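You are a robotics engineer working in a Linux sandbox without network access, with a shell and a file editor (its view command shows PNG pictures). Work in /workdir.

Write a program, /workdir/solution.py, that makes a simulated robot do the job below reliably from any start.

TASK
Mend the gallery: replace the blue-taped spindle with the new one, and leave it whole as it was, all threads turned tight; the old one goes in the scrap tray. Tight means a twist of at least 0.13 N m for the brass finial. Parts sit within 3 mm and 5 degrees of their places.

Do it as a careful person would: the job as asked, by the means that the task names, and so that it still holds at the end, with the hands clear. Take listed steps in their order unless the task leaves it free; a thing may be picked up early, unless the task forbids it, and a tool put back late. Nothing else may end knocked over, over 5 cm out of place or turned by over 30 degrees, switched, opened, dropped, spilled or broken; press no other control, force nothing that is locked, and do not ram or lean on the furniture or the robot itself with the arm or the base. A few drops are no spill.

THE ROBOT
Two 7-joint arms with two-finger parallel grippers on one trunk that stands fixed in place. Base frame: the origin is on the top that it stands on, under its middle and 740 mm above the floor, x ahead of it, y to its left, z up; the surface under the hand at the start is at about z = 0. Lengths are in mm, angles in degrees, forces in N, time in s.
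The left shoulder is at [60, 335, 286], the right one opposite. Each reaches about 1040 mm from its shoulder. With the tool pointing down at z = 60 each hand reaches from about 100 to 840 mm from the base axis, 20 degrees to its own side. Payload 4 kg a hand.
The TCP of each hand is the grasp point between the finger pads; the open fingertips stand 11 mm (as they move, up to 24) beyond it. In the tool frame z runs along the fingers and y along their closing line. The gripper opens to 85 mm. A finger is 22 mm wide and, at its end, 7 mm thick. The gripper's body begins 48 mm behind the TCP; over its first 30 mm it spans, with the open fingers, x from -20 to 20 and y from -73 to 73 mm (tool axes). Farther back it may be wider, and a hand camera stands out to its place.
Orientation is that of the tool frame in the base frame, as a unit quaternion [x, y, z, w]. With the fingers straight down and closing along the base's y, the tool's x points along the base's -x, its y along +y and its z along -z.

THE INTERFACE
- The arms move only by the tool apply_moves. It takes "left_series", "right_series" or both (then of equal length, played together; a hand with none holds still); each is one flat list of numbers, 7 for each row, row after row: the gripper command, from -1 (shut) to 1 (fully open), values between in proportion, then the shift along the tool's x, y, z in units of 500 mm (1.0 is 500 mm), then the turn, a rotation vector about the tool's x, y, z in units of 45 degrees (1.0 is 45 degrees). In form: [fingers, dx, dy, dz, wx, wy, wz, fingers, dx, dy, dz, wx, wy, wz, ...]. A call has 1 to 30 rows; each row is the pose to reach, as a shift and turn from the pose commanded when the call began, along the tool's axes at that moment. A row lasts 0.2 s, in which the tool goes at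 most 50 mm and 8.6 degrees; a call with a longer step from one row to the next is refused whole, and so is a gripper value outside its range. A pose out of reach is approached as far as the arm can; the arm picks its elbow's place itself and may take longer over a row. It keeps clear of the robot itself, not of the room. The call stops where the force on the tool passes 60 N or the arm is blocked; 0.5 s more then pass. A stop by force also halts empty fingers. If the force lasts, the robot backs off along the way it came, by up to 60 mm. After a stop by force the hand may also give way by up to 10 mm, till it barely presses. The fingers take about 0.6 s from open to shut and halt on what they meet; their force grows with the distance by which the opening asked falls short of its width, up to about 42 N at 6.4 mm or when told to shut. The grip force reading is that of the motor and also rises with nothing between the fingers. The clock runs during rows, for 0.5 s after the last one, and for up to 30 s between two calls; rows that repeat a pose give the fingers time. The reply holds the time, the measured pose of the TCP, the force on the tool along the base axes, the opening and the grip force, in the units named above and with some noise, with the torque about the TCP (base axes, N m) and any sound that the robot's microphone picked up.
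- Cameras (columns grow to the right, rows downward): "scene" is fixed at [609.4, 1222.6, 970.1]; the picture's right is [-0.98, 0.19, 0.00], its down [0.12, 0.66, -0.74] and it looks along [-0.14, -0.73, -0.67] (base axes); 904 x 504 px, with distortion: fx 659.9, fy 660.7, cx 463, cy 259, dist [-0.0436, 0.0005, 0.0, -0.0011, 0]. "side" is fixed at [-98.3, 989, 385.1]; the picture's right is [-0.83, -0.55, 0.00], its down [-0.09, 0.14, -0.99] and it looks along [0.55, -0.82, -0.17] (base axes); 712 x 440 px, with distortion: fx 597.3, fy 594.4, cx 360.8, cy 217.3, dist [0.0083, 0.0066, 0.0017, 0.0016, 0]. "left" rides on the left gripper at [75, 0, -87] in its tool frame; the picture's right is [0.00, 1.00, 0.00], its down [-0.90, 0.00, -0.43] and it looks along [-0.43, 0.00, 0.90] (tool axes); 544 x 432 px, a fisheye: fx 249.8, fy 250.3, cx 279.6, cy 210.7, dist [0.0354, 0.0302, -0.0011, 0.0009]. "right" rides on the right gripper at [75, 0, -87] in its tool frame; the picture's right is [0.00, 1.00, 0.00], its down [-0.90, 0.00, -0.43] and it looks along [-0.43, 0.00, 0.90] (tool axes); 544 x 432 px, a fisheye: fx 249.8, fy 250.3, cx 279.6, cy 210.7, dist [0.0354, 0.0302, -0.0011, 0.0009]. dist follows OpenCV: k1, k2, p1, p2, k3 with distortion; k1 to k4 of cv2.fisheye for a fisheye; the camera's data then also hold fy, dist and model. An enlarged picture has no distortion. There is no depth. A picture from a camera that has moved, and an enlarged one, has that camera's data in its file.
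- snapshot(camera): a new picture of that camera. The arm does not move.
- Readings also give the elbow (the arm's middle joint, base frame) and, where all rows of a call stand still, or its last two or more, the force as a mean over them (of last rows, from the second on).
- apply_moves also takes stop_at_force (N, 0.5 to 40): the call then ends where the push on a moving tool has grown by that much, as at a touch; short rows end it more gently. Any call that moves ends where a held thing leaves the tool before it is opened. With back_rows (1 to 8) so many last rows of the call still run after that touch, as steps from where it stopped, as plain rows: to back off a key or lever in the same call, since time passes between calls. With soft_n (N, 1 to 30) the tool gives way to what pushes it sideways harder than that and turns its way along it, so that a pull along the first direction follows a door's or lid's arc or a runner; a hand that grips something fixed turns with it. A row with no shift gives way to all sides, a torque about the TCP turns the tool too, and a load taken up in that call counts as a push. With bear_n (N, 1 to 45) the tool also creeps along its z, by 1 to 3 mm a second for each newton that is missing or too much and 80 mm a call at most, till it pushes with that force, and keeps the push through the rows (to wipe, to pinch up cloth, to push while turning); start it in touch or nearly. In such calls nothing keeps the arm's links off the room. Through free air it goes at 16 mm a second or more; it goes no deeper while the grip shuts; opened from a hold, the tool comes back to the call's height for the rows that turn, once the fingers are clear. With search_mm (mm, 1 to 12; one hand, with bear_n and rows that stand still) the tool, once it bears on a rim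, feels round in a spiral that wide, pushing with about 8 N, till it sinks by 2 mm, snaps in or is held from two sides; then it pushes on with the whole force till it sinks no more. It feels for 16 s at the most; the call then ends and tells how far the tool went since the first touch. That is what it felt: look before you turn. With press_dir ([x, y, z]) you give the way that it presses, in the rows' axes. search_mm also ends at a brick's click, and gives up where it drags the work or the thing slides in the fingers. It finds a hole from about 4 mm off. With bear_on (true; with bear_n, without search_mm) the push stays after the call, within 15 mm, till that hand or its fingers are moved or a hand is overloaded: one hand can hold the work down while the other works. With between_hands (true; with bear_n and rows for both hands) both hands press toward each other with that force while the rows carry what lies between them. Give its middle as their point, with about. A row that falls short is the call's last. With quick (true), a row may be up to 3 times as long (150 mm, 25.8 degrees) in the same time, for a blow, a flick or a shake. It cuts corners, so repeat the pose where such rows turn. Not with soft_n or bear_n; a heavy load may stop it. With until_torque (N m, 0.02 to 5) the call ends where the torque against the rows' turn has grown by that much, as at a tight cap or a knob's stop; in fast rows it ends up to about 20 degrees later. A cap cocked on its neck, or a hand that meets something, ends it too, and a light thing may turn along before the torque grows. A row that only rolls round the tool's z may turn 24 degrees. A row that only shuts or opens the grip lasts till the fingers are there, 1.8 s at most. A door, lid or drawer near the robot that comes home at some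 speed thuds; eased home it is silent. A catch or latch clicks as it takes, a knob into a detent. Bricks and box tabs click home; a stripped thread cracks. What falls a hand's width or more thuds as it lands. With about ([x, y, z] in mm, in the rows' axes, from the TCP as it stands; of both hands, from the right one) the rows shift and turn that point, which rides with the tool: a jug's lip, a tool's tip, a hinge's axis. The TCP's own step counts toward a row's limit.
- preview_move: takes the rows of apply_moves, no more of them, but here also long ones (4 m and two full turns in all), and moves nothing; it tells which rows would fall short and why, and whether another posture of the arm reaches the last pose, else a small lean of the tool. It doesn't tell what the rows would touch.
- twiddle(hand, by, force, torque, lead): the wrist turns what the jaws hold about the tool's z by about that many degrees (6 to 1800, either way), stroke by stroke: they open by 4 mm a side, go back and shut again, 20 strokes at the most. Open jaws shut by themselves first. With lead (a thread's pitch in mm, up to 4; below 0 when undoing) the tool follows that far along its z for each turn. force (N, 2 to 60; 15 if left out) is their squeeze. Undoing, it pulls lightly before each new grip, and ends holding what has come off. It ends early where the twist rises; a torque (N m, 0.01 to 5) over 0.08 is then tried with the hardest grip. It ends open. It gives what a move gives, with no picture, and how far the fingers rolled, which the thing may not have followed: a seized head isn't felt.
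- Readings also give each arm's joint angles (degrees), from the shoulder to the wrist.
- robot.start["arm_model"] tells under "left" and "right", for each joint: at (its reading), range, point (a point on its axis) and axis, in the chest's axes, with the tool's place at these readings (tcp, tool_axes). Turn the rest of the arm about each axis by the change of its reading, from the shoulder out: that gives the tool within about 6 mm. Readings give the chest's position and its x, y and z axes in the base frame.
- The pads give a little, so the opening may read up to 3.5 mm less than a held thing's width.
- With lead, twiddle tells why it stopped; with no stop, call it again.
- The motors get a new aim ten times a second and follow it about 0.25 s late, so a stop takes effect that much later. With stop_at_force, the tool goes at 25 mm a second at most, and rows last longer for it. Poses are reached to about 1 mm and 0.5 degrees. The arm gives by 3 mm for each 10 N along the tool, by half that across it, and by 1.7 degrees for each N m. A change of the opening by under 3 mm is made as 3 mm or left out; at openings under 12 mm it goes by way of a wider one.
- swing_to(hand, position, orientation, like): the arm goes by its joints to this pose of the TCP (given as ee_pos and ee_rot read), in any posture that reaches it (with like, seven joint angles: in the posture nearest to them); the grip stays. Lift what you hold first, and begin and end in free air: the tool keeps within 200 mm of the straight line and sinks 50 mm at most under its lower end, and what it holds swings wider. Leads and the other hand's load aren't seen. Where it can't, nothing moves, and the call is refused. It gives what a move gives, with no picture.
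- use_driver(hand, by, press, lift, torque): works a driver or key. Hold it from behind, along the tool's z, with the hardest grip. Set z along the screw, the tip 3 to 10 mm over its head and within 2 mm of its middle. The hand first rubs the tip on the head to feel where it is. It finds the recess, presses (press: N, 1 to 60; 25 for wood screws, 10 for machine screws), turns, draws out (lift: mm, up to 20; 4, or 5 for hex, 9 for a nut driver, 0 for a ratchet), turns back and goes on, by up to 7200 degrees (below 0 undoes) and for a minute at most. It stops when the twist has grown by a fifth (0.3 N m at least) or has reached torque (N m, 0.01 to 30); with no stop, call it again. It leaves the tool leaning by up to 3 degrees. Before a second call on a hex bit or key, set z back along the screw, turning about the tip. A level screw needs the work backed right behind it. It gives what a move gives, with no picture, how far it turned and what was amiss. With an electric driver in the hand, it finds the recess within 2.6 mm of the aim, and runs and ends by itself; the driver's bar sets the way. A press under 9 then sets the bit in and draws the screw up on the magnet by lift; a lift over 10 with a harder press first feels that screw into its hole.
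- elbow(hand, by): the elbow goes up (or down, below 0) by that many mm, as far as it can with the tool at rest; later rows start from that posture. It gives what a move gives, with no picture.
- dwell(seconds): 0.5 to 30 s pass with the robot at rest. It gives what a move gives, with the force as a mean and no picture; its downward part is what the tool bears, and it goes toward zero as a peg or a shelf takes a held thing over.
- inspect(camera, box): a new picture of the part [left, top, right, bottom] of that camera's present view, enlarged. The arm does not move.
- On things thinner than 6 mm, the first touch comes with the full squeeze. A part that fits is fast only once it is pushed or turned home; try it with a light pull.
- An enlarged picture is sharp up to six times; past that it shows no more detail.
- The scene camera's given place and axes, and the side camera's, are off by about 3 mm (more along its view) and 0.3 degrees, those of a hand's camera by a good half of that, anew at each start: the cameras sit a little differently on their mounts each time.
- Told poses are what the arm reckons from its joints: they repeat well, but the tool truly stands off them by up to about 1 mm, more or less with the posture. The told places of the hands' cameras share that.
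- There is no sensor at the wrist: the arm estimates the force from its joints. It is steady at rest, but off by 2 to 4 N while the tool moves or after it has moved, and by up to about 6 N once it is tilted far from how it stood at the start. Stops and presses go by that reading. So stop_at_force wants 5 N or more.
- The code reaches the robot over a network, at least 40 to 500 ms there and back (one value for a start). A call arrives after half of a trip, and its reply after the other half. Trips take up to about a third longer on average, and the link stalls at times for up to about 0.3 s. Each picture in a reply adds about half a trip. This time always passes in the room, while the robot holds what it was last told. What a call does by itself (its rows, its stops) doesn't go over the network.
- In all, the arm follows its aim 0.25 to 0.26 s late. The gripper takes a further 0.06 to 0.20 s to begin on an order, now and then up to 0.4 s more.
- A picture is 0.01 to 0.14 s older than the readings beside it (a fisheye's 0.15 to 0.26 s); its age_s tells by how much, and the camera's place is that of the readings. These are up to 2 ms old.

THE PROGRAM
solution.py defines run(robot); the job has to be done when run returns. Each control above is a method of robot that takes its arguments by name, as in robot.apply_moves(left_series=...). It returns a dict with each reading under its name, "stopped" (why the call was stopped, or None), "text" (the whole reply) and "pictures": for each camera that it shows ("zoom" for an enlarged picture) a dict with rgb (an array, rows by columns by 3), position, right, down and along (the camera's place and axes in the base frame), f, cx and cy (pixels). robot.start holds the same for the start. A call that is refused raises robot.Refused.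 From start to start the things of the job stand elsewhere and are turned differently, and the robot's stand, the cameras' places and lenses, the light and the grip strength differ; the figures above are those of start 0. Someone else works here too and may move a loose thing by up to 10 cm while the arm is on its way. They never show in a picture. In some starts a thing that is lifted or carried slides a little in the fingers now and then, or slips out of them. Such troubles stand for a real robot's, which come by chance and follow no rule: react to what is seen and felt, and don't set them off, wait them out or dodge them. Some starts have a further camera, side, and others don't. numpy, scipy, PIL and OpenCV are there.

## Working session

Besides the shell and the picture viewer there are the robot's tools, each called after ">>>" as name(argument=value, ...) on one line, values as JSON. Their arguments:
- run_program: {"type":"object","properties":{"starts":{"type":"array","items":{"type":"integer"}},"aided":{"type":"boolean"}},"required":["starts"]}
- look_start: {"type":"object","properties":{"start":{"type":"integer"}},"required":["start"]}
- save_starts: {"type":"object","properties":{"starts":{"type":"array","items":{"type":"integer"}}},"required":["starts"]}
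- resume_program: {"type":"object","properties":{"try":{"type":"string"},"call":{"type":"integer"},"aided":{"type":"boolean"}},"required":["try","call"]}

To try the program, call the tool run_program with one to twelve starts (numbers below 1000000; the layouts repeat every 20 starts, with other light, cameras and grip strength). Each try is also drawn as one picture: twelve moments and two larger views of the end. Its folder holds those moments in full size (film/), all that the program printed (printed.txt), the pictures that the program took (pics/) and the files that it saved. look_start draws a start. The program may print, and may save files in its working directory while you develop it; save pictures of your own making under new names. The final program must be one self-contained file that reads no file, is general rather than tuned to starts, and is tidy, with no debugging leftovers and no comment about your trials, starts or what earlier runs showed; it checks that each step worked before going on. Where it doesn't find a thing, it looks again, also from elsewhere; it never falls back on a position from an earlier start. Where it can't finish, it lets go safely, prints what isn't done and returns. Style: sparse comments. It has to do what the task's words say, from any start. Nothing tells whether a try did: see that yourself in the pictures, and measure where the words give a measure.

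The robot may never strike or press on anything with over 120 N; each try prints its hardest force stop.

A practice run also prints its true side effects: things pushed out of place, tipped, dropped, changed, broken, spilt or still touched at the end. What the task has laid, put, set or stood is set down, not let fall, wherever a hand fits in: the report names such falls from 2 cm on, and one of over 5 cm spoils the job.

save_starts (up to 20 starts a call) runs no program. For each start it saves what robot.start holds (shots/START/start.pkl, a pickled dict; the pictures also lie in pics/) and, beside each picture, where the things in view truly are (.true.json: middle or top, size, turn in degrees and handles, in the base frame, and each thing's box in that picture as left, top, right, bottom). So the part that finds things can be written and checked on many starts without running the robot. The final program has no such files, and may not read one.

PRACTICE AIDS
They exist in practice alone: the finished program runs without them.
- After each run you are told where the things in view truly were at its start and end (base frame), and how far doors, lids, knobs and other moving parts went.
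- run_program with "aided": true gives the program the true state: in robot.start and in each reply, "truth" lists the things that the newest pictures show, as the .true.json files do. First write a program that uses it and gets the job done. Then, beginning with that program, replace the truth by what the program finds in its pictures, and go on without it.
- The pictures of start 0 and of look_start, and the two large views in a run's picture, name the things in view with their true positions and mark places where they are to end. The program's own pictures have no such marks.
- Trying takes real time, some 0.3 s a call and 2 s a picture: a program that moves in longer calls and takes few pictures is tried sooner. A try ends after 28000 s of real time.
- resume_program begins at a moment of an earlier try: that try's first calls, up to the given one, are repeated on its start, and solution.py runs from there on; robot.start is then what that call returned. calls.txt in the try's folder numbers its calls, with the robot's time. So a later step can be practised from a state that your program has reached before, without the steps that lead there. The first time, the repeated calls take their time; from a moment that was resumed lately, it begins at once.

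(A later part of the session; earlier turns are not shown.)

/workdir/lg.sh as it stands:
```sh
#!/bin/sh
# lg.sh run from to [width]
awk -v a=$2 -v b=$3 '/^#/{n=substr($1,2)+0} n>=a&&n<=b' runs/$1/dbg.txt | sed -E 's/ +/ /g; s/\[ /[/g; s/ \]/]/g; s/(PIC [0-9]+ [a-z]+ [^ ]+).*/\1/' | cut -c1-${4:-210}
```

>>> run_program(starts=[100,101,102,103,104,105,106,107,108,109,110,111])

```text
start 100: the program ran to its end; ended at 953 s after 355 calls; force stops 0; side effects: none; picture: runs/036_start100/film.png
truly, at the start (base frame, mm): spindle middle [416.0, 390.0, 76.0], turned -180.0 degrees; spindle middle [372.0, 390.0, 76.0], turned -180.0 degrees; spindle middle [522.0, 302.0, 67.0], turned 144.0 degrees; spindle middle [284.0, 390.0, 76.0], turned -180.0 degrees; top rail middle [350.0, 390.0, 128.0], turned 180.0 degrees; brass finial middle [462.0, 390.0, 155.0], turned -180.0 degrees; brass finial middle [238.0, 390.0, 155.0], turned -180.0 degrees; blue-taped spindle middle [328.0, 390.0, 76.0], turned -180.0 degrees; scrap tray top [668.0, 390.0, 4.0], turned -179.0 degrees; gallery base middle [350.0, 390.0, 77.0], turned -180.0 degrees; broad diamond middle [375.0, 78.0, 10.0], turned -86.0 degrees; broad diamond middle [470.0, 30.0, 10.0], turned -99.0 degrees; broad diamond middle [280.0, 30.0, 10.0], turned -82.0 degrees; parquetry leaflet middle [639.0, 10.0, 133.0], turned -90.0 degrees; broad diamond middle [470.0, 125.0, 10.0], turned -83.0 degrees; broad diamond middle [280.0, 125.0, 10.0], turned -96.0 degrees
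truly, at the end (base frame, mm): spindle middle [416.0, 390.0, 76.0], turned -180.0 degrees; spindle middle [372.0, 390.0, 76.0], turned -180.0 degrees; spindle middle [328.0, 390.0, 76.0], turned 136.0 degrees; spindle middle [284.0, 391.0, 76.0], turned 180.0 degrees; top rail middle [350.0, 390.0, 128.0], turned 179.0 degrees; brass finial middle [463.0, 389.0, 155.0], turned -141.0 degrees; brass finial middle [239.0, 391.0, 155.0], turned -135.0 degrees; blue-taped spindle middle [666.0, 391.0, 12.0], turned -4.0 degrees; scrap tray top [668.0, 390.0, 4.0], turned -179.0 degrees; gallery base middle [351.0, 390.0, 77.0], turned 180.0 degrees; spindle block middle [522.0, 302.0, 11.0], turned 144.0 degrees; slim diamond middle [375.0, -378.0, 10.0], turned -86.0 degrees; broad diamond middle [470.0, 125.0, 10.0], turned -83.0 degrees; broad diamond middle [280.0, 125.0, 10.0], turned -96.0 degrees; slim diamond middle [470.0, -330.0, 10.0], turned -99.0 degrees; ten-sided frame middle [335.0, -150.0, 12.0], turned -90.0 degrees
FAILED see_scrapped old spindle | a pose is out of reach | t 458.4 #160
FAILED bring old spindle | a pose is out of reach | t 462.3 #164

start 101: the program ran to its end; ended at 993 s after 355 calls; force stops 0; side effects: none; picture: runs/036_start101/film.png
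truly, at the start (base frame, mm): spindle middle [416.0, 290.0, 76.0], turned -180.0 degrees; spindle middle [372.0, 290.0, 76.0], turned -180.0 degrees; spindle middle [483.0, 214.0, 67.0], turned -159.0 degrees; spindle middle [284.0, 290.0, 76.0], turned -180.0 degrees; top rail middle [350.0, 290.0, 128.0], turned 180.0 degrees; brass finial middle [462.0, 290.0, 155.0], turned -180.0 degrees; brass finial middle [238.0, 290.0, 155.0], turned -180.0 degrees; blue-taped spindle middle [328.0, 290.0, 76.0], turned -180.0 degrees; scrap tray top [666.0, 295.0, 4.0], turned 177.0 degrees; broad diamond middle [375.0, -22.0, 10.0], turned -86.0 degrees; broad diamond middle [280.0, 25.0, 10.0], turned -96.0 degrees; broad diamond middle [470.0, 25.0, 10.0], turned -83.0 degrees; gallery base middle [350.0, 290.0, 77.0], turned -180.0 degrees; broad diamond middle [280.0, -70.0, 10.0], turned -82.0 degrees; broad diamond middle [470.0, -70.0, 10.0], turned -99.0 degrees; spindle block middle [483.0, 214.0, 11.0], turned -159.0 degrees
truly, at the end (base frame, mm): spindle middle [416.0, 289.0, 76.0], turned 180.0 degrees; spindle middle [372.0, 290.0, 76.0], turned 180.0 degrees; spindle middle [328.0, 290.0, 76.0], turned -162.0 degrees; spindle middle [284.0, 291.0, 76.0], turned 180.0 degrees; top rail middle [349.0, 290.0, 128.0], turned 179.0 degrees; brass finial middle [462.0, 289.0, 155.0], turned -132.0 degrees; brass finial middle [238.0, 291.0, 155.0], turned -134.0 degrees; blue-taped spindle middle [663.0, 296.0, 12.0], turned -3.0 degrees; scrap tray top [666.0, 295.0, 4.0], turned 177.0 degrees; gallery base middle [350.0, 290.0, 77.0], turned 180.0 degrees; spindle block middle [483.0, 214.0, 11.0], turned -159.0 degrees; ten-sided frame middle [335.0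, -250.0, 12.0], turned -90.0 degrees; slim diamond middle [375.0, -478.0, 10.0], turned -86.0 degrees; slim diamond middle [470.0, -430.0, 10.0], turned -99.0 degrees; scrap tray middle [666.0, 295.0, 18.0], turned 177.0 degrees

start 102: the program ran to its end; ended at 973 s after 376 calls; force stops 0; side effects: none; picture: runs/036_start102/film.png
truly, at the start (base frame, mm): spindle middle [366.0, 440.0, 76.0], turned -180.0 degrees; spindle middle [322.0, 440.0, 76.0], turned -180.0 degrees; spindle middle [399.0, 353.0, 67.0], turned 148.0 degrees; spindle middle [234.0, 440.0, 76.0], turned -180.0 degrees; top rail middle [300.0, 440.0, 128.0], turned 180.0 degrees; brass finial middle [412.0, 440.0, 155.0], turned -180.0 degrees; brass finial middle [188.0, 440.0, 155.0], turned -180.0 degrees; blue-taped spindle middle [278.0, 440.0, 76.0], turned -180.0 degrees; scrap tray top [619.0, 380.0, 4.0], turned -176.0 degrees; parquetry leaflet middle [589.0, 60.0, 133.0], turned -90.0 degrees; broad diamond middle [420.0, 80.0, 10.0], turned -99.0 degrees; gallery base middle [300.0, 440.0, 77.0], turned -180.0 degrees; broad diamond middle [325.0, 128.0, 10.0], turned -86.0 degrees; broad diamond middle [420.0, 175.0, 10.0], turned -83.0 degrees; spindle block middle [399.0, 353.0, 11.0], turned 148.0 degrees; broad diamond middle [230.0, 80.0, 10.0], turned -82.0 degrees
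truly, at the end (base frame, mm): spindle middle [366.0, 440.0, 76.0], turned 179.0 degrees; spindle middle [322.0, 440.0, 76.0], turned 180.0 degrees; spindle middle [278.0, 440.0, 76.0], turned 124.0 degrees; spindle middle [234.0, 441.0, 76.0], turned 180.0 degrees; top rail middle [300.0, 440.0, 128.0], turned 180.0 degrees; brass finial middle [412.0, 439.0, 155.0], turned -127.0 degrees; brass finial middle [188.0, 441.0, 155.0], turned -145.0 degrees; blue-taped spindle middle [617.0, 382.0, 12.0], turned 5.0 degrees; scrap tray top [620.0, 380.0, 4.0], turned -176.0 degrees; spindle block middle [399.0, 353.0, 11.0], turned 148.0 degrees; gallery base middle [300.0, 440.0, 77.0], turned 180.0 degrees; broad diamond middle [420.0, 175.0, 10.0], turned -83.0 degrees; slim diamond middle [325.0, -328.0, 10.0], turned -86.0 degrees; broad diamond middle [325.0, 128.0, 10.0], turned -86.0 degrees; broad diamond middle [230.0, 175.0, 10.0], turned -96.0 degrees; slim diamond middle [420.0, -280.0, 10.0], turned -99.0 degrees

start 103: the program ran to its end; ended at 1010 s after 372 calls; force stops 0; side effects: none; picture: runs/036_start103/film.png
truly, at the start (base frame, mm): spindle middle [416.0, 290.0, 76.0], turned -180.0 degrees; spindle middle [372.0, 290.0, 76.0], turned -180.0 degrees; spindle middle [566.0, 259.0, 67.0], turned -160.0 degrees; spindle middle [284.0, 290.0, 76.0], turned -180.0 degrees; top rail middle [350.0, 290.0, 128.0], turned 180.0 degrees; brass finial middle [462.0, 290.0, 155.0], turned -180.0 degrees; brass finial middle [238.0, 290.0, 155.0], turned -180.0 degrees; blue-taped spindle middle [328.0, 290.0, 76.0], turned -180.0 degrees; scrap tray top [687.0, 262.0, 4.0], turned -180.0 degrees; gallery base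 middle [350.0, 290.0, 77.0], turned -180.0 degrees; broad diamond middle [375.0, -22.0, 10.0], turned -86.0 degrees; broad diamond middle [280.0, 25.0, 10.0], turned -96.0 degrees; spindle block middle [566.0, 259.0, 11.0], turned -160.0 degrees; broad diamond middle [470.0, 25.0, 10.0], turned -83.0 degrees; broad diamond middle [280.0, -70.0, 10.0], turned -82.0 degrees; broad diamond middle [470.0, -70.0, 10.0], turned -99.0 degrees
truly, at the end (base frame, mm): spindle middle [416.0, 289.0, 76.0], turned 179.0 degrees; spindle middle [373.0, 290.0, 76.0], turned 180.0 degrees; spindle middle [329.0, 290.0, 76.0], turned -161.0 degrees; spindle middle [285.0, 291.0, 76.0], turned -179.0 degrees; top rail middle [351.0, 289.0, 128.0], turned 179.0 degrees; brass finial middle [463.0, 289.0, 155.0], turned -132.0 degrees; brass finial middle [239.0, 291.0, 155.0], turned -133.0 degrees; blue-taped spindle middle [686.0, 266.0, 12.0], turned 0.0 degrees; scrap tray top [687.0, 262.0, 4.0], turned -180.0 degrees; gallery base middle [351.0, 290.0, 77.0], turned 180.0 degrees; spindle block middle [566.0, 259.0, 11.0], turned -160.0 degrees; ten-sided frame middle [335.0, -250.0, 12.0], turned -90.0 degrees; slim diamond middle [375.0, -478.0, 10.0], turned -86.0 degrees; slim diamond middle [470.0, -430.0, 10.0], turned -99.0 degrees

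start 104: the program ran to its end; ended at 871 s after 346 calls; force stops 0; side effects: none; picture: runs/036_start104/film.png
truly, at the start (base frame, mm): spindle middle [416.0, 290.0, 76.0], turned -180.0 degrees; spindle middle [372.0, 290.0, 76.0], turned -180.0 degrees; spindle middle [552.0, 270.0, 67.0], turned 168.0 degrees; spindle middle [284.0, 290.0, 76.0], turned -180.0 degrees; top rail middle [350.0, 290.0, 128.0], turned 180.0 degrees; brass finial middle [462.0, 290.0, 155.0], turned -180.0 degrees; brass finial middle [238.0, 290.0, 155.0], turned -180.0 degrees; blue-taped spindle middle [328.0, 290.0, 76.0], turned -180.0 degrees; scrap tray top [663.0, 225.0, 4.0], turned -180.0 degrees; broad diamond middle [375.0, -22.0, 10.0], turned -86.0 degrees; broad diamond middle [280.0, 25.0, 10.0], turned -96.0 degrees; broad diamond middle [470.0, 25.0, 10.0], turned -83.0 degrees; broad diamond middle [280.0, -70.0, 10.0], turned -82.0 degrees; broad diamond middle [470.0, -70.0, 10.0], turned -99.0 degrees; gallery base middle [350.0, 290.0, 77.0], turned -180.0 degrees; parquetry leaflet middle [639.0, -90.0, 133.0], turned -90.0 degrees
truly, at the end (base frame, mm): spindle middle [416.0, 289.0, 76.0], turned 180.0 degrees; spindle middle [372.0, 290.0, 76.0], turned -180.0 degrees; spindle middle [328.0, 290.0, 76.0], turned 167.0 degrees; spindle middle [284.0, 290.0, 76.0], turned -179.0 degrees; top rail middle [350.0, 289.0, 128.0], turned 180.0 degrees; brass finial middle [462.0, 289.0, 155.0], turned -134.0 degrees; brass finial middle [238.0, 291.0, 155.0], turned -133.0 degrees; blue-taped spindle middle [664.0, 226.0, 12.0], turned 0.0 degrees; scrap tray top [664.0, 225.0, 4.0], turned -180.0 degrees; gallery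 base middle [350.0, 290.0, 77.0], turned 180.0 degrees; spindle block middle [552.0, 270.0, 11.0], turned 168.0 degrees; ten-sided frame middle [335.0, -250.0, 12.0], turned -90.0 degrees; slim diamond middle [375.0, -478.0, 10.0], turned -86.0 degrees; slim diamond middle [470.0, -430.0, 10.0], turned -99.0 degrees; scrap tray middle [664.0, 225.0, 18.0], turned -180.0 degrees

start 105: the program ran to its end; ended at 899 s after 364 calls; force stops 0; side effects: none; picture: runs/036_start105/film.png
truly, at the start (base frame, mm): spindle middle [366.0, 290.0, 76.0], turned -180.0 degrees; spindle middle [322.0, 290.0, 76.0], turned -180.0 degrees; spindle middle [511.0, 226.0, 67.0], turned 168.0 degrees; spindle middle [234.0, 290.0, 76.0], turned -180.0 degrees; top rail middle [300.0, 290.0, 128.0], turned 180.0 degrees; brass finial middle [412.0, 290.0, 155.0], turned -180.0 degrees; brass finial middle [188.0, 290.0, 155.0], turned -180.0 degrees; blue-taped spindle middle [278.0, 290.0, 76.0], turned -180.0 degrees; scrap tray top [621.0, 266.0, 4.0], turned -178.0 degrees; broad diamond middle [420.0, 25.0, 10.0], turned -83.0 degrees; broad diamond middle [325.0, -22.0, 10.0], turned -86.0 degrees; broad diamond middle [420.0, -70.0, 10.0], turned -99.0 degrees; broad diamond middle [230.0, 25.0, 10.0], turned -96.0 degrees; parquetry leaflet middle [589.0, -90.0, 133.0], turned -90.0 degrees; broad diamond middle [230.0, -70.0, 10.0], turned -82.0 degrees; gallery base middle [300.0, 290.0, 77.0], turned -180.0 degrees
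truly, at the end (base frame, mm): spindle middle [366.0, 289.0, 76.0], turned 180.0 degrees; spindle middle [323.0, 290.0, 76.0], turned 180.0 degrees; spindle middle [279.0, 290.0, 76.0], turned 168.0 degrees; spindle middle [235.0, 290.0, 76.0], turned -180.0 degrees; top rail middle [301.0, 290.0, 128.0], turned 180.0 degrees; brass finial middle [413.0, 289.0, 155.0], turned -138.0 degrees; brass finial middle [189.0, 291.0, 155.0], turned -170.0 degrees; blue-taped spindle middle [615.0, 267.0, 12.0], turned 2.0 degrees; scrap tray top [621.0, 266.0, 4.0], turned -178.0 degrees; gallery base middle [301.0, 290.0, 77.0], turned 180.0 degrees; spindle block middle [511.0, 226.0, 11.0], turned 168.0 degrees; ten-sided frame middle [285.0, -250.0, 12.0], turned -90.0 degrees; scrap tray middle [621.0, 266.0, 18.0], turned -178.0 degrees; slim diamond middle [420.0, -430.0, 10.0], turned -99.0 degrees; slim diamond middle [325.0, -478.0, 10.0], turned -86.0 degrees

start 106: the program ran to its end; ended at 894 s after 356 calls; force stops 0; side effects: none; picture: runs/036_start106/film.png
truly, at the start (base frame, mm): spindle middle [416.0, 290.0, 76.0], turned -180.0 degrees; spindle middle [372.0, 290.0, 76.0], turned -180.0 degrees; spindle middle [543.0, 353.0, 67.0], turned 176.0 degrees; spindle middle [284.0, 290.0, 76.0], turned -180.0 degrees; top rail middle [350.0, 290.0, 128.0], turned 180.0 degrees; brass finial middle [462.0, 290.0, 155.0], turned -180.0 degrees; brass finial middle [238.0, 290.0, 155.0], turned -180.0 degrees; blue-taped spindle middle [328.0, 290.0, 76.0], turned -180.0 degrees; scrap tray top [664.0, 249.0, 4.0], turned -171.0 degrees; broad diamond middle [375.0, -22.0, 10.0], turned -86.0 degrees; broad diamond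 middle [470.0, 25.0, 10.0], turned -83.0 degrees; broad diamond middle [280.0, 25.0, 10.0], turned -96.0 degrees; broad diamond middle [470.0, -70.0, 10.0], turned -99.0 degrees; broad diamond middle [280.0, -70.0, 10.0], turned -82.0 degrees; parquetry leaflet middle [639.0, -90.0, 133.0], turned -90.0 degrees; ten-sided frame middle [335.0, -250.0, 12.0], turned -90.0 degrees
truly, at the end (base frame, mm): spindle middle [417.0, 289.0, 76.0], turned 180.0 degrees; spindle middle [372.0, 290.0, 76.0], turned 180.0 degrees; spindle middle [328.0, 290.0, 76.0], turned 176.0 degrees; spindle middle [285.0, 290.0, 76.0], turned -180.0 degrees; top rail middle [350.0, 289.0, 128.0], turned 179.0 degrees; brass finial middle [463.0, 289.0, 155.0], turned -130.0 degrees; brass finial middle [239.0, 291.0, 155.0], turned -131.0 degrees; blue-taped spindle middle [662.0, 250.0, 12.0], turned 10.0 degrees; scrap tray top [665.0, 249.0, 4.0], turned -171.0 degrees; gallery base middle [351.0, 290.0, 77.0], turned 180.0 degrees; spindle block middle [543.0, 353.0, 11.0], turned 176.0 degrees; ten-sided frame middle [335.0, -250.0, 12.0], turned -90.0 degrees; slim diamond middle [375.0, -478.0, 10.0], turned -86.0 degrees; slim diamond middle [470.0, -430.0, 10.0], turned -99.0 degrees; scrap tray middle [665.0, 249.0, 18.0], turned -171.0 degrees

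start 107: the program ran to its end; ended at 1129 s after 404 calls; force stops 0; side effects: none; picture: runs/036_start107/film.png
truly, at the start (base frame, mm): spindle middle [366.0, 390.0, 76.0], turned -180.0 degrees; spindle middle [322.0, 390.0, 76.0], turned -180.0 degrees; spindle middle [438.0, 305.0, 67.0], turned -180.0 degrees; spindle middle [234.0, 390.0, 76.0], turned -180.0 degrees; top rail middle [300.0, 390.0, 128.0], turned 180.0 degrees; brass finial middle [412.0, 390.0, 155.0], turned -180.0 degrees; brass finial middle [188.0, 390.0, 155.0], turned -180.0 degrees; blue-taped spindle middle [278.0, 390.0, 76.0], turned -180.0 degrees; scrap tray top [627.0, 374.0, 4.0], turned -176.0 degrees; broad diamond middle [420.0, 30.0, 10.0], turned -99.0 degrees; parquetry leaflet middle [589.0, 10.0, 133.0], turned -90.0 degrees; broad diamond middle [325.0, 78.0, 10.0], turned -86.0 degrees; broad diamond middle [420.0, 125.0, 10.0], turned -83.0 degrees; broad diamond middle [230.0, 30.0, 10.0], turned -82.0 degrees; broad diamond middle [230.0, 125.0, 10.0], turned -96.0 degrees; ten-sided frame middle [285.0, -150.0, 12.0], turned -90.0 degrees
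truly, at the end (base frame, mm): spindle middle [367.0, 389.0, 76.0], turned 179.0 degrees; spindle middle [323.0, 390.0, 76.0], turned 179.0 degrees; spindle middle [279.0, 390.0, 76.0], turned 180.0 degrees; spindle middle [235.0, 390.0, 76.0], turned -180.0 degrees; top rail middle [301.0, 389.0, 128.0], turned 180.0 degrees; brass finial middle [413.0, 389.0, 155.0], turned -136.0 degrees; brass finial middle [189.0, 391.0, 155.0], turned -163.0 degrees; blue-taped spindle middle [625.0, 373.0, 12.0], turned 4.0 degrees; scrap tray top [627.0, 374.0, 4.0], turned -176.0 degrees; gallery base middle [301.0, 390.0, 77.0], turned 180.0 degrees; spindle block middle [438.0, 305.0, 11.0], turned -180.0 degrees; broad diamond middle [420.0, 125.0, 10.0], turned -83.0 degrees; slim diamond middle [325.0, -378.0, 10.0], turned -86.0 degrees; slim diamond middle [420.0, -330.0, 10.0], turned -99.0 degrees; scrap tray middle [627.0, 374.0, 18.0], turned -176.0 degrees; slim diamond middle [420.0, -425.0, 10.0], turned -83.0 degrees

start 108: the program ran to its end; ended at 1179 s after 457 calls; force stops 0; side effects: none; picture: runs/036_start108/film.png
truly, at the start (base frame, mm): spindle middle [366.0, 290.0, 76.0], turned -180.0 degrees; spindle middle [322.0, 290.0, 76.0], turned -180.0 degrees; spindle middle [504.0, 334.0, 67.0], turned -171.0 degrees; spindle middle [234.0, 290.0, 76.0], turned -180.0 degrees; top rail middle [300.0, 290.0, 128.0], turned 180.0 degrees; brass finial middle [412.0, 290.0, 155.0], turned -180.0 degrees; brass finial middle [188.0, 290.0, 155.0], turned -180.0 degrees; blue-taped spindle middle [278.0, 290.0, 76.0], turned -180.0 degrees; scrap tray top [616.0, 227.0, 4.0], turned 178.0 degrees; broad diamond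 middle [420.0, 25.0, 10.0], turned -83.0 degrees; broad diamond middle [325.0, -22.0, 10.0], turned -86.0 degrees; broad diamond middle [420.0, -70.0, 10.0], turned -99.0 degrees; parquetry leaflet middle [589.0, -90.0, 133.0], turned -90.0 degrees; broad diamond middle [230.0, 25.0, 10.0], turned -96.0 degrees; broad diamond middle [230.0, -70.0, 10.0], turned -82.0 degrees; gallery base middle [300.0, 290.0, 77.0], turned -180.0 degrees
truly, at the end (base frame, mm): spindle middle [365.0, 289.0, 76.0], turned 180.0 degrees; spindle middle [321.0, 290.0, 76.0], turned 180.0 degrees; spindle middle [277.0, 290.0, 76.0], turned -171.0 degrees; spindle middle [233.0, 290.0, 76.0], turned -179.0 degrees; top rail middle [298.0, 289.0, 128.0], turned 179.0 degrees; brass finial middle [411.0, 289.0, 155.0], turned -131.0 degrees; brass finial middle [187.0, 291.0, 155.0], turned -166.0 degrees; blue-taped spindle middle [622.0, 231.0, 12.0], turned 3.0 degrees; scrap tray top [616.0, 227.0, 4.0], turned 178.0 degrees; gallery base middle [299.0, 290.0, 77.0], turned 180.0 degrees; spindle block middle [504.0, 334.0, 11.0], turned -171.0 degrees; ten-sided frame middle [285.0, -250.0, 12.0], turned -90.0 degrees; scrap tray middle [616.0, 227.0, 18.0], turned 178.0 degrees; slim diamond middle [420.0, -430.0, 10.0], turned -99.0 degrees; slim diamond middle [325.0, -478.0, 10.0], turned -86.0 degrees
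FAILED bring rail | the rail is not where it should be | t 543.5 #212
FAILED see_rail_home rail | the rail is not where it should be | t 555.6 #218
FAILED bring rail | the rail slipped out of the fingers | t 602.4 #241
FAILED see_rail_home rail | the rail is not where it should be | t 614.5 #247

start 109: the program ran to its end; ended at 1076 s after 408 calls; force stops 0; side effects: none; picture: runs/036_start109/film.png
truly, at the start (base frame, mm): spindle middle [366.0, 340.0, 76.0], turned -180.0 degrees; spindle middle [322.0, 340.0, 76.0], turned -180.0 degrees; spindle middle [401.0, 253.0, 67.0], turned 152.0 degrees; spindle middle [234.0, 340.0, 76.0], turned -180.0 degrees; top rail middle [300.0, 340.0, 128.0], turned 180.0 degrees; brass finial middle [412.0, 340.0, 155.0], turned -180.0 degrees; brass finial middle [188.0, 340.0, 155.0], turned -180.0 degrees; blue-taped spindle middle [278.0, 340.0, 76.0], turned -180.0 degrees; scrap tray top [626.0, 312.0, 4.0], turned -178.0 degrees; parquetry leaflet middle [589.0, -40.0, 133.0], turned -90.0 degrees; broad diamond middle [420.0, -20.0, 10.0], turned -99.0 degrees; broad diamond middle [325.0, 28.0, 10.0], turned -86.0 degrees; broad diamond middle [420.0, 75.0, 10.0], turned -83.0 degrees; broad diamond middle [230.0, -20.0, 10.0], turned -82.0 degrees; broad diamond middle [230.0, 75.0, 10.0], turned -96.0 degrees; gallery base middle [300.0, 340.0, 77.0], turned -180.0 degrees
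truly, at the end (base frame, mm): spindle middle [366.0, 340.0, 76.0], turned -180.0 degrees; spindle middle [322.0, 340.0, 76.0], turned 180.0 degrees; spindle middle [278.0, 340.0, 76.0], turned 151.0 degrees; spindle middle [234.0, 341.0, 76.0], turned 179.0 degrees; top rail middle [301.0, 341.0, 128.0], turned 180.0 degrees; brass finial middle [412.0, 339.0, 155.0], turned -129.0 degrees; brass finial middle [188.0, 341.0, 155.0], turned -173.0 degrees; blue-taped spindle middle [624.0, 311.0, 12.0], turned 3.0 degrees; scrap tray top [626.0, 312.0, 4.0], turned -178.0 degrees; gallery base middle [300.0, 340.0, 77.0], turned 180.0 degrees; spindle block middle [401.0, 253.0, 11.0], turned 152.0 degrees; scrap tray middle [626.0, 312.0, 18.0], turned -178.0 degrees; slim diamond middle [420.0, -380.0, 10.0], turned -99.0 degrees; ten-sided frame middle [285.0, -200.0, 12.0], turned -90.0 degrees; slim diamond middle [325.0, -428.0, 10.0], turned -86.0 degrees; broad diamond middle [420.0, 75.0, 10.0], turned -83.0 degrees
FAILED bring rail | the rail does not go onto its studs | t 571.0 #221
FAILED see_rail_home rail | the rail is not where it should be | t 601.7 #238

start 110: the program ran to its end; ended at 993 s after 373 calls; force stops 0; side effects: none; picture: runs/036_start110/film.png
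truly, at the start (base frame, mm): spindle middle [416.0, 290.0, 76.0], turned -180.0 degrees; spindle middle [372.0, 290.0, 76.0], turned -180.0 degrees; spindle middle [525.0, 217.0, 67.0], turned 170.0 degrees; spindle middle [284.0, 290.0, 76.0], turned -180.0 degrees; top rail middle [350.0, 290.0, 128.0], turned 180.0 degrees; brass finial middle [462.0, 290.0, 155.0], turned -180.0 degrees; brass finial middle [238.0, 290.0, 155.0], turned -180.0 degrees; blue-taped spindle middle [328.0, 290.0, 76.0], turned -180.0 degrees; scrap tray top [683.0, 277.0, 4.0], turned -177.0 degrees; broad diamond middle [375.0, -22.0, 10.0], turned -86.0 degrees; broad diamond middle [470.0, 25.0, 10.0], turned -83.0 degrees; broad diamond middle [280.0, 25.0, 10.0], turned -96.0 degrees; broad diamond middle [470.0, -70.0, 10.0], turned -99.0 degrees; broad diamond middle [280.0, -70.0, 10.0], turned -82.0 degrees; parquetry leaflet middle [639.0, -90.0, 133.0], turned -90.0 degrees; ten-sided frame middle [335.0, -250.0, 12.0], turned -90.0 degrees
truly, at the end (base frame, mm): spindle middle [415.0, 289.0, 76.0], turned 179.0 degrees; spindle middle [371.0, 290.0, 76.0], turned -180.0 degrees; spindle middle [327.0, 290.0, 76.0], turned 169.0 degrees; spindle middle [283.0, 290.0, 76.0], turned -179.0 degrees; top rail middle [348.0, 289.0, 128.0], turned 180.0 degrees; brass finial middle [461.0, 289.0, 155.0], turned -130.0 degrees; brass finial middle [237.0, 291.0, 155.0], turned -132.0 degrees; blue-taped spindle middle [679.0, 278.0, 12.0], turned 3.0 degrees; scrap tray top [683.0, 277.0, 4.0], turned -177.0 degrees; gallery base middle [349.0, 290.0, 77.0], turned 180.0 degrees; spindle block middle [525.0, 217.0, 11.0], turned 170.0 degrees; ten-sided frame middle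 [335.0, -250.0, 12.0], turned -90.0 degrees; slim diamond middle [375.0, -478.0, 10.0], turned -86.0 degrees; slim diamond middle [470.0, -430.0, 10.0], turned -99.0 degrees; scrap tray middle [683.0, 277.0, 18.0], turned -177.0 degrees

start 111: the program ran to its end; ended at 994 s after 388 calls; force stops 0; side effects: none; picture: runs/036_start111/film.png
truly, at the start (base frame, mm): spindle middle [416.0, 290.0, 76.0], turned -180.0 degrees; spindle middle [372.0, 290.0, 76.0], turned -180.0 degrees; spindle middle [563.0, 331.0, 67.0], turned -178.0 degrees; spindle middle [284.0, 290.0, 76.0], turned -180.0 degrees; top rail middle [350.0, 290.0, 128.0], turned 180.0 degrees; brass finial middle [462.0, 290.0, 155.0], turned -180.0 degrees; brass finial middle [238.0, 290.0, 155.0], turned -180.0 degrees; blue-taped spindle middle [328.0, 290.0, 76.0], turned -180.0 degrees; scrap tray top [669.0, 271.0, 4.0], turned -179.0 degrees; broad diamond middle [375.0, -22.0, 10.0], turned -86.0 degrees; broad diamond middle [280.0, 25.0, 10.0], turned -96.0 degrees; broad diamond middle [470.0, 25.0, 10.0], turned -83.0 degrees; broad diamond middle [280.0, -70.0, 10.0], turned -82.0 degrees; broad diamond middle [470.0, -70.0, 10.0], turned -99.0 degrees; parquetry leaflet middle [639.0, -90.0, 133.0], turned -90.0 degrees; gallery base middle [350.0, 290.0, 77.0], turned -180.0 degrees
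truly, at the end (base frame, mm): spindle middle [416.0, 289.0, 76.0], turned 180.0 degrees; spindle middle [372.0, 290.0, 76.0], turned 180.0 degrees; spindle middle [328.0, 290.0, 76.0], turned -178.0 degrees; spindle middle [284.0, 290.0, 76.0], turned -179.0 degrees; top rail middle [351.0, 290.0, 128.0], turned 180.0 degrees; brass finial middle [462.0, 289.0, 155.0], turned -130.0 degrees; brass finial middle [238.0, 291.0, 155.0], turned -133.0 degrees; blue-taped spindle middle [661.0, 272.0, 12.0], turned 2.0 degrees; scrap tray top [669.0, 271.0, 4.0], turned -179.0 degrees; gallery base middle [350.0, 290.0, 77.0], turned 180.0 degrees; spindle block middle [563.0, 331.0, 11.0], turned -178.0 degrees; ten-sided frame middle [335.0, -250.0, 12.0], turned -90.0 degrees; slim diamond middle [375.0, -478.0, 10.0], turned -86.0 degrees; slim diamond middle [470.0, -430.0, 10.0], turned -99.0 degrees; scrap tray middle [669.0, 271.0, 18.0], turned -179.0 degrees
FAILED bring rail | the rail does not go onto its studs | t 534.4 #214
FAILED see_rail_home rail | the rail is not where it should be | t 560.4 #229
```

```bash
cd /workdir; ls runs/036_start105; for s in 101 105 109 102; do echo == $s; grep -h "tighten" runs/036_start$s/dbg.txt | sed -E 's/ +/ /g; s/\[ /[/g' | sed -E 's/ e \[[^]]*\]//; s/ j \[.*//' | cut -c1-170; done
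```

```text
calls.txt
dbg.pkl
dbg.txt
film
film.png
pics
printed.txt
solution.py
== 101
#273 734.1 screw_down/tighten/stroke [461.2 289.2 174.9] yaw -26.7 [0.2 0.2] F [-0.3, -1.2, -0.6] Mz -0.03 w 37.6 0.0
#274 737.3 screw_down/tighten/stroke [460.8 289.4 174.9] yaw -26.2 [-0.1 0.1] F [0.1, -1.9, 0.1] Mz 0.15 w 25.6 31.4
#275 741.7 screw_down/tighten/stroke [461.1 290. 174.3] yaw -26.2 [-0.3 0.2] F [-1.8, 0.0, 0.1] Mz 0.05 w 25.6 31.5
#276 745.1 screw_down/tighten/stroke [461.7 289.5 175.5] yaw -26.1 [0. 0.1] F [1.1, 0.3, 0.7] Mz 0.2 w 26.0 31.6
#277 748.5 screw_down/tighten/stroke [461.4 289.7 175.2] yaw -26.1 [-0.2 0.3] F [0.0, 0.8, 1.3] Mz 0.04 w 25.6 31.4
#278 752.0 screw_down/tighten/stroke [460.6 289.8 175.1] yaw -26.2 [-0.3 0.2] F [-1.0, -0.3, -1.1] Mz 0.21 w 25.6 31.5
#336 940.8 screw_down/tighten/stroke [238. 290.1 174.6] yaw -34.1 [-0.1 0. ] F [1.2, -1.8, 0.3] Mz 0.05 w 38.4 0.0
#337 944.2 screw_down/tighten/stroke [238.3 290.5 174.5] yaw -33.7 [-0.1 -0.1] F [1.0, -1.1, -0.2] Mz 0.17 w 25.6 31.4
#338 947.8 screw_down/tighten/stroke [238.1 291. 174.3] yaw -33.8 [-0.1 -0.1] F [0.8, -0.5, 0.1] Mz 0.23 w 25.6 32.0
#339 951.5 screw_down/tighten/stroke [238.1 291. 174.1] yaw -33.7 [-0.1 0. ] F [-0.1, -0.8, 0.8] Mz 0.32 w 25.6 31.9
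#340 955.1 screw_down/tighten/stroke [238.3 290.9 174.5] yaw -33.6 [-0.1 0. ] F [0.6, -0.4, -0.5] Mz 0.2 w 25.6 31.3
#341 958.6 screw_down/tighten/stroke [238.2 290.8 174.4] yaw -33.8 [-0.1 0. ] F [1.1, -1.3, 0.4] Mz 0.23 w 25.6 31.8
#342 962.6 screw_down/tighten/stroke [238.4 290.9 174.3] yaw -33.9 [0. -0.] F [-0.5, -1.6, 0.0] Mz 0.16 w 25.6 32.6
#343 966.2 screw_down/tighten/stroke [238.3 290.8 174.2] yaw -33.6 [-0.1 0. ] F [1.1, 0.1, -0.6] Mz 0.31 w 25.6 32.0
== 105
#280 675.3 screw_down/tighten/stroke [413.1 289.7 174.5] yaw -27.8 [0.1 -0. ] F [0.4, 1.4, -0.6] Mz -0.08 w 38.4 0.2
#281 678.4 screw_down/tighten/stroke [413. 290.1 174.6] yaw -26.8 [-0.2 -0.3] F [-0.7, -0.6, 1.0] Mz 0.32 w 25.5 41.8
#282 682.2 screw_down/tighten/stroke [413. 289.8 174.5] yaw -26.7 [0.2 -0.2] F [0.4, -0.1, -0.7] Mz 0.26 w 25.5 42.1
#348 866.2 screw_down/tighten/stroke [189.6 290.3 180.4] yaw -39.6 [-0.6 0.2] F [-0.5, 0.8, 0.4] Mz -0.17 w 38.1 0.1
#349 869.0 screw_down/tighten/stroke [189.2 290.1 180. ] yaw -38.7 [-0.6 0.2] F [0.0, 0.6, 1.2] Mz 0.24 w 26.0 41.9
#350 872.1 screw_down/tighten/stroke [189.9 289.8 180.6] yaw -38.3 [-0.5 0.3] F [1.4, 1.3, 1.9] Mz 0.43 w 26.0 42.0
== 109
#323 829.0 screw_down/tighten/stroke [413.8 340.9 174.8] yaw -19.3 [-0.2 0. ] F [-0.8, 0.9, 2.1] Mz -0.05 w 38.4 0.0
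#324 832.0 screw_down/tighten/stroke [413.5 340.8 174.7] yaw -18.5 [-0.1 0. ] F [-0.9, 0.0, 1.7] Mz 0.26 w 25.6 40.8
#325 835.7 screw_down/tighten/stroke [412.9 340.9 174.8] yaw -18.5 [-0.1 -0.3] F [0.6, 0.7, 2.9] Mz 0.34 w 25.6 40.6
#392 1039.1 screw_down/tighten/stroke [189.4 340.2 179.9] yaw -17.9 [-1.9 -0.2] F [0.1, 1.6, 2.2] Mz 0.04 w 38.1 0.1
#393 1042.2 screw_down/tighten/stroke [189.7 340.5 179.6] yaw -17.1 [-1.9 -0.1] F [-0.2, 2.7, 2.5] Mz 0.36 w 25.9 40.7
#394 1045.7 screw_down/tighten/stroke [189. 340.1 180.2] yaw -17.1 [-2.1 -0. ] F [-0.9, 2.6, 1.0] Mz 0.41 w 25.6 40.5
== 102
#272 691.0 screw_down/tighten/stroke [413.1 440.8 175.1] yaw -3.6 [-0.1 0.2] F [-2.4, 2.4, 1.4] Mz 0.2 w 37.7 0.0
#273 694.0 screw_down/tighten/stroke [413.1 441. 174.9] yaw -3.0 [-0.1 0. ] F [-1.5, 0.1, -1.8] Mz 0.29 w 25.5 38.0
#274 698.1 screw_down/tighten/stroke [412.5 441.5 174.3] yaw -3.2 [-0.1 0.1] F [-3.1, 1.5, -1.8] Mz 0.24 w 25.5 38.3
#275 701.4 screw_down/tighten/stroke [413.2 441.1 175.8] yaw -3.0 [0. 0.1] F [0.0, 1.2, -2.2] Mz 0.45 w 26.0 37.5
#276 705.1 screw_down/tighten/stroke [413.6 440.5 175.7] yaw -3.2 [0.1 0.2] F [-0.4, -0.7, 0.8] Mz 0.36 w 26.0 37.9
#277 708.4 screw_down/tighten/stroke [412.9 441.2 174.9] yaw -2.9 [-0.1 0.1] F [-0.1, -1.4, -1.3] Mz 0.22 w 26.0 38.1
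#278 711.7 screw_down/tighten/stroke [413.3 440.9 174.7] yaw -2.9 [0. 0.1] F [-1.6, 0.0, -0.2] Mz 0.56 w 25.5 37.3
#344 901.2 screw_down/tighten/stroke [188.6 440.8 175. ] yaw 19.6 [0. 0.] F [-1.7, -0.5, 0.1] Mz 0.25 w 37.7 0.0
#345 904.1 screw_down/tighten/stroke [188.1 441.2 175.1] yaw 20.1 [-0.1 0.1] F [-2.4, 1.5, 0.8] Mz 0.49 w 26.0 37.8
#346 907.5 screw_down/tighten/stroke [187.9 441.3 175. ] yaw 19.9 [-0.1 0.1] F [-1.0, 0.0, 0.2] Mz 0.25 w 25.5 37.6
#347 910.8 screw_down/tighten/stroke [188.2 441.3 174.9] yaw 20.0 [-0. 0.2] F [-1.6, -0.2, 0.3] Mz 0.43 w 25.5 38.0
#348 914.0 screw_down/tighten/stroke [187.9 441.2 174.8] yaw 19.8 [-0.2 -0.2] F [-1.1, 0.5, -1.1] Mz 0.27 w 25.5 37.8
#349 917.3 screw_down/tighten/stroke [188. 441.3 174.7] yaw 19.9 [-0.1 -0. ] F [-2.9, -0.2, -1.1] Mz 0.25 w 25.5 37.6
#350 920.6 screw_down/tighten/stroke [188. 441.2 174.7] yaw 20.1 [-0.1 0.1] F [-2.8, -0.9, -0.3] Mz 0.42 w 25.5 37.4
#351 923.9 screw_down/tighten/stroke [188.2 441.1 174.8] yaw 20.0 [-0. 0.1] F [0.3, 0.2, 0.5] Mz 0.41 w 25.5 37.2
#362 943.4 screw_down/tighten/stroke [187.4 441.8 175. ] yaw 19.3 [0. -0.2] F [-1.8, -0.4, -1.1] Mz 0.08 w 38.5 0.0
#363 946.5 screw_down/tighten/stroke [187.2 441.3 174.9] yaw 20.1 [-0.2 -0. ] F [-3.0, -0.6, 0.0] Mz 0.3 w 25.5 37.8
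#364 949.5 screw_down/tighten/stroke [187.8 441.5 174.9] yaw 20.0 [-0.1 -0.1] F [-0.2, -0.7, -1.2] Mz 0.37 w 25.5 37.5
```

```bash
cd /workdir && ./lg.sh 036_start100 152 172 230
```

```text
#153 447.1 take_out_old/scrap_old/scrap/hover [664.1 440.8 73.9] e [-0.7 1.6 0.6] yaw -90.0 [0.2 -33.1] F [-1.9, 0.1, -0.7] Mz 0.0 w 14.8 40.9 j [-37 70 -33 48 -2 79 111] 
#154 PIC 41 snapshot take_out_old/scrap_old/scrap
#155 451.1 take_out_old/scrap_old/scrap/set_down/feel [664.7 440.9 29.6] e [-0.1 1.7 -0.] yaw -90.0 [0.2 -33.1] F [-3.0, 1.2, 0.8] Mz 0.08 w 14.8 41.0 j [-36 74 -33 48 -1 76 112] stopped in row 14 (left hand): the force on the too
#156 452.2 take_out_old/scrap_old/scrap/set_down/let_go/grip [664.7 440.9 29.4] e [-0.1 1.7 -0.2] yaw -89.9 [0.3 -33.1] F [-2.7, 1.4, 0.2] Mz 0.07 w 28.1 0.0 j [-36 74 -33 48 -1 76 112] 
#157 453.7 take_out_old/scrap_old/scrap/set_down/let_go [664.5 466.3 66.2] e [-0.3 1.1 -0.1] yaw -90.0 [0.2 -33.1] F [-1.5, 0.7, -1.2] Mz -0.03 w 28.1 0.1 j [-37 72 -33 44 -1 82 112] 
#158 456.3 scrap_old/see_scrapped/find_tray [662.7 465.8 309.7] e [0. 0. 0.] yaw -89.8 [0.4 -33.1] F [-2.1, 2.6, 0.2] Mz 0.06 w 85.0 0.1 j [-31 65 -43 10 4 117 99] left hand out of reach, approached as far as the arm can: row 7 (r
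#159 457.3 take_out_old/scrap_old/back_off/grip [662.6 465.9 309.9] e [-0.1 0.1 0.2] yaw -89.8 [0.5 -33.1] F [-2.0, 2.7, 0.1] Mz 0.05 w 85.0 0.0 j [-31 65 -43 10 4 117 99] 
#160 458.4 take_out_old/scrap_old/back_off [662.7 465.9 309.9] e [0. 0.1 0.2] yaw -89.8 [0.4 -33.1] F [-2.1, 2.8, 0.4] Mz 0.06 w 85.0 0.0 j [-31 65 -43 10 4 117 99] 
FAILED see_scrapped old spindle | a pose is out of reach | t 458.4 #160
#161 459.3 take_out_old/scrap_old/straighten/swing [661.9 465. 319.4] e [0. 0. 0.] yaw -89.3 [0.8 -33.] F [-2.1, 1.8, -0.1] Mz 0.1 w 85.0 0.1 j [-30 65 -43 8 4 119 98] left hand out of reach, approached as far as the arm can: row 
#162 460.3 take_out_old/scrap_old/search_bench/straighten/swing [659.5 463.4 328.3] e [0. 0. 0.] yaw -89.5 [1.2 -33.1] F [-2.1, 0.4, 0.2] Mz 0.03 w 85.0 0.1 j [-30 64 -43 9 3 118 98] left hand out of reach, approached as far as th
#163 461.2 take_out_old/scrap_old/back_off/grip [659.5 463.6 328.3] e [0. 0.2 0.] yaw -89.6 [1.2 -33.2] F [-1.9, 0.3, 0.0] Mz 0.01 w 85.0 0.0 j [-30 64 -43 9 3 118 98] 
#164 462.3 take_out_old/scrap_old/back_off [659.5 463.5 328.4] e [0. 0.1 0.1] yaw -89.6 [1.2 -33.2] F [-1.9, 0.2, 0.1] Mz 0.01 w 85.0 0.1 j [-30 64 -43 9 3 118 98] 
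FAILED bring old spindle | a pose is out of reach | t 462.3 #164
#165 463.2 take_out_old/scrap_old/straighten/swing [657.8 462.7 337.6] e [0. 0. 0.] yaw -89.2 [1.9 -32.9] F [-1.5, 2.3, -0.1] Mz 0.05 w 85.0 0.0 j [-31 62 -44 12 3 117 97] left hand out of reach, approached as far as the arm can: 
#166 469.5 scrap_old/see_scrapped/find_tray [563.5 364. 330.7] e [-0.2 0.3 0.7] yaw 90.5 [0.1 -0.1] F [-0.5, 1.7, 2.2] Mz 0.04 w 85.0 0.1 j [-6 27 -2 67 1 86 -87] 
#167 PIC 42 snapshot take_out_old/scrap_old/see_scrapped/find_tray
#168 PIC 43 inspect take_out_old/scrap_old/see_scrapped
#169 471.6 pull_spare/find_spare [517.8 373.3 321.2] e [-0.8 0.2 1.2] yaw 90.5 [0. 0.] F [1.2, -0.4, 2.6] Mz -0.05 w 85.0 0.1 j [-7 21 -2 78 1 81 -86] 
#170 PIC 44 snapshot pull_spare/find_spare
 FIT 81 pull_spare/find_spare/spare_in SPINDLE [520.73 304.59 14.] d [0.73 -1.41 0.] rot [0. 0. 0.] share 0.98
 FIT 82 pull_spare/find_spare/spare_in SPINDLE [478.57 250.75 14.] d [-1.43 -7.25 0.] rot [0. 0. 0.] share 0.27
 FIT 83 pull_spare/find_spare/spare_in SPINDLE [717.3 -158.54 14.] d [3.3 1.46 0.] rot [0. 0. 0.] share 0.36
 FIT 84 pull_spare/find_spare/spare_in SPINDLE [269.8 263.14 14.] d [1.8 7.14 0.] rot [0. 0. 0.] share 0.30
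#171 474.5 pull_spare [519.6 304.5 163.8] e [-1.1 -0.1 -0.2] yaw 90.6 [-0.2 -0.1] F [-0.7, 1.0, 1.3] Mz -0.02 w 37.4 0.0 j [0 29 -4 96 2 55 -96] 
#172 PIC 45 inspect pull_spare
 FIT 85 pull_spare SPINDLE [521.98 303.7 14.] d [1.25 -0.89 0.] rot [-0.4 -0.04 0.] share 0.99
```

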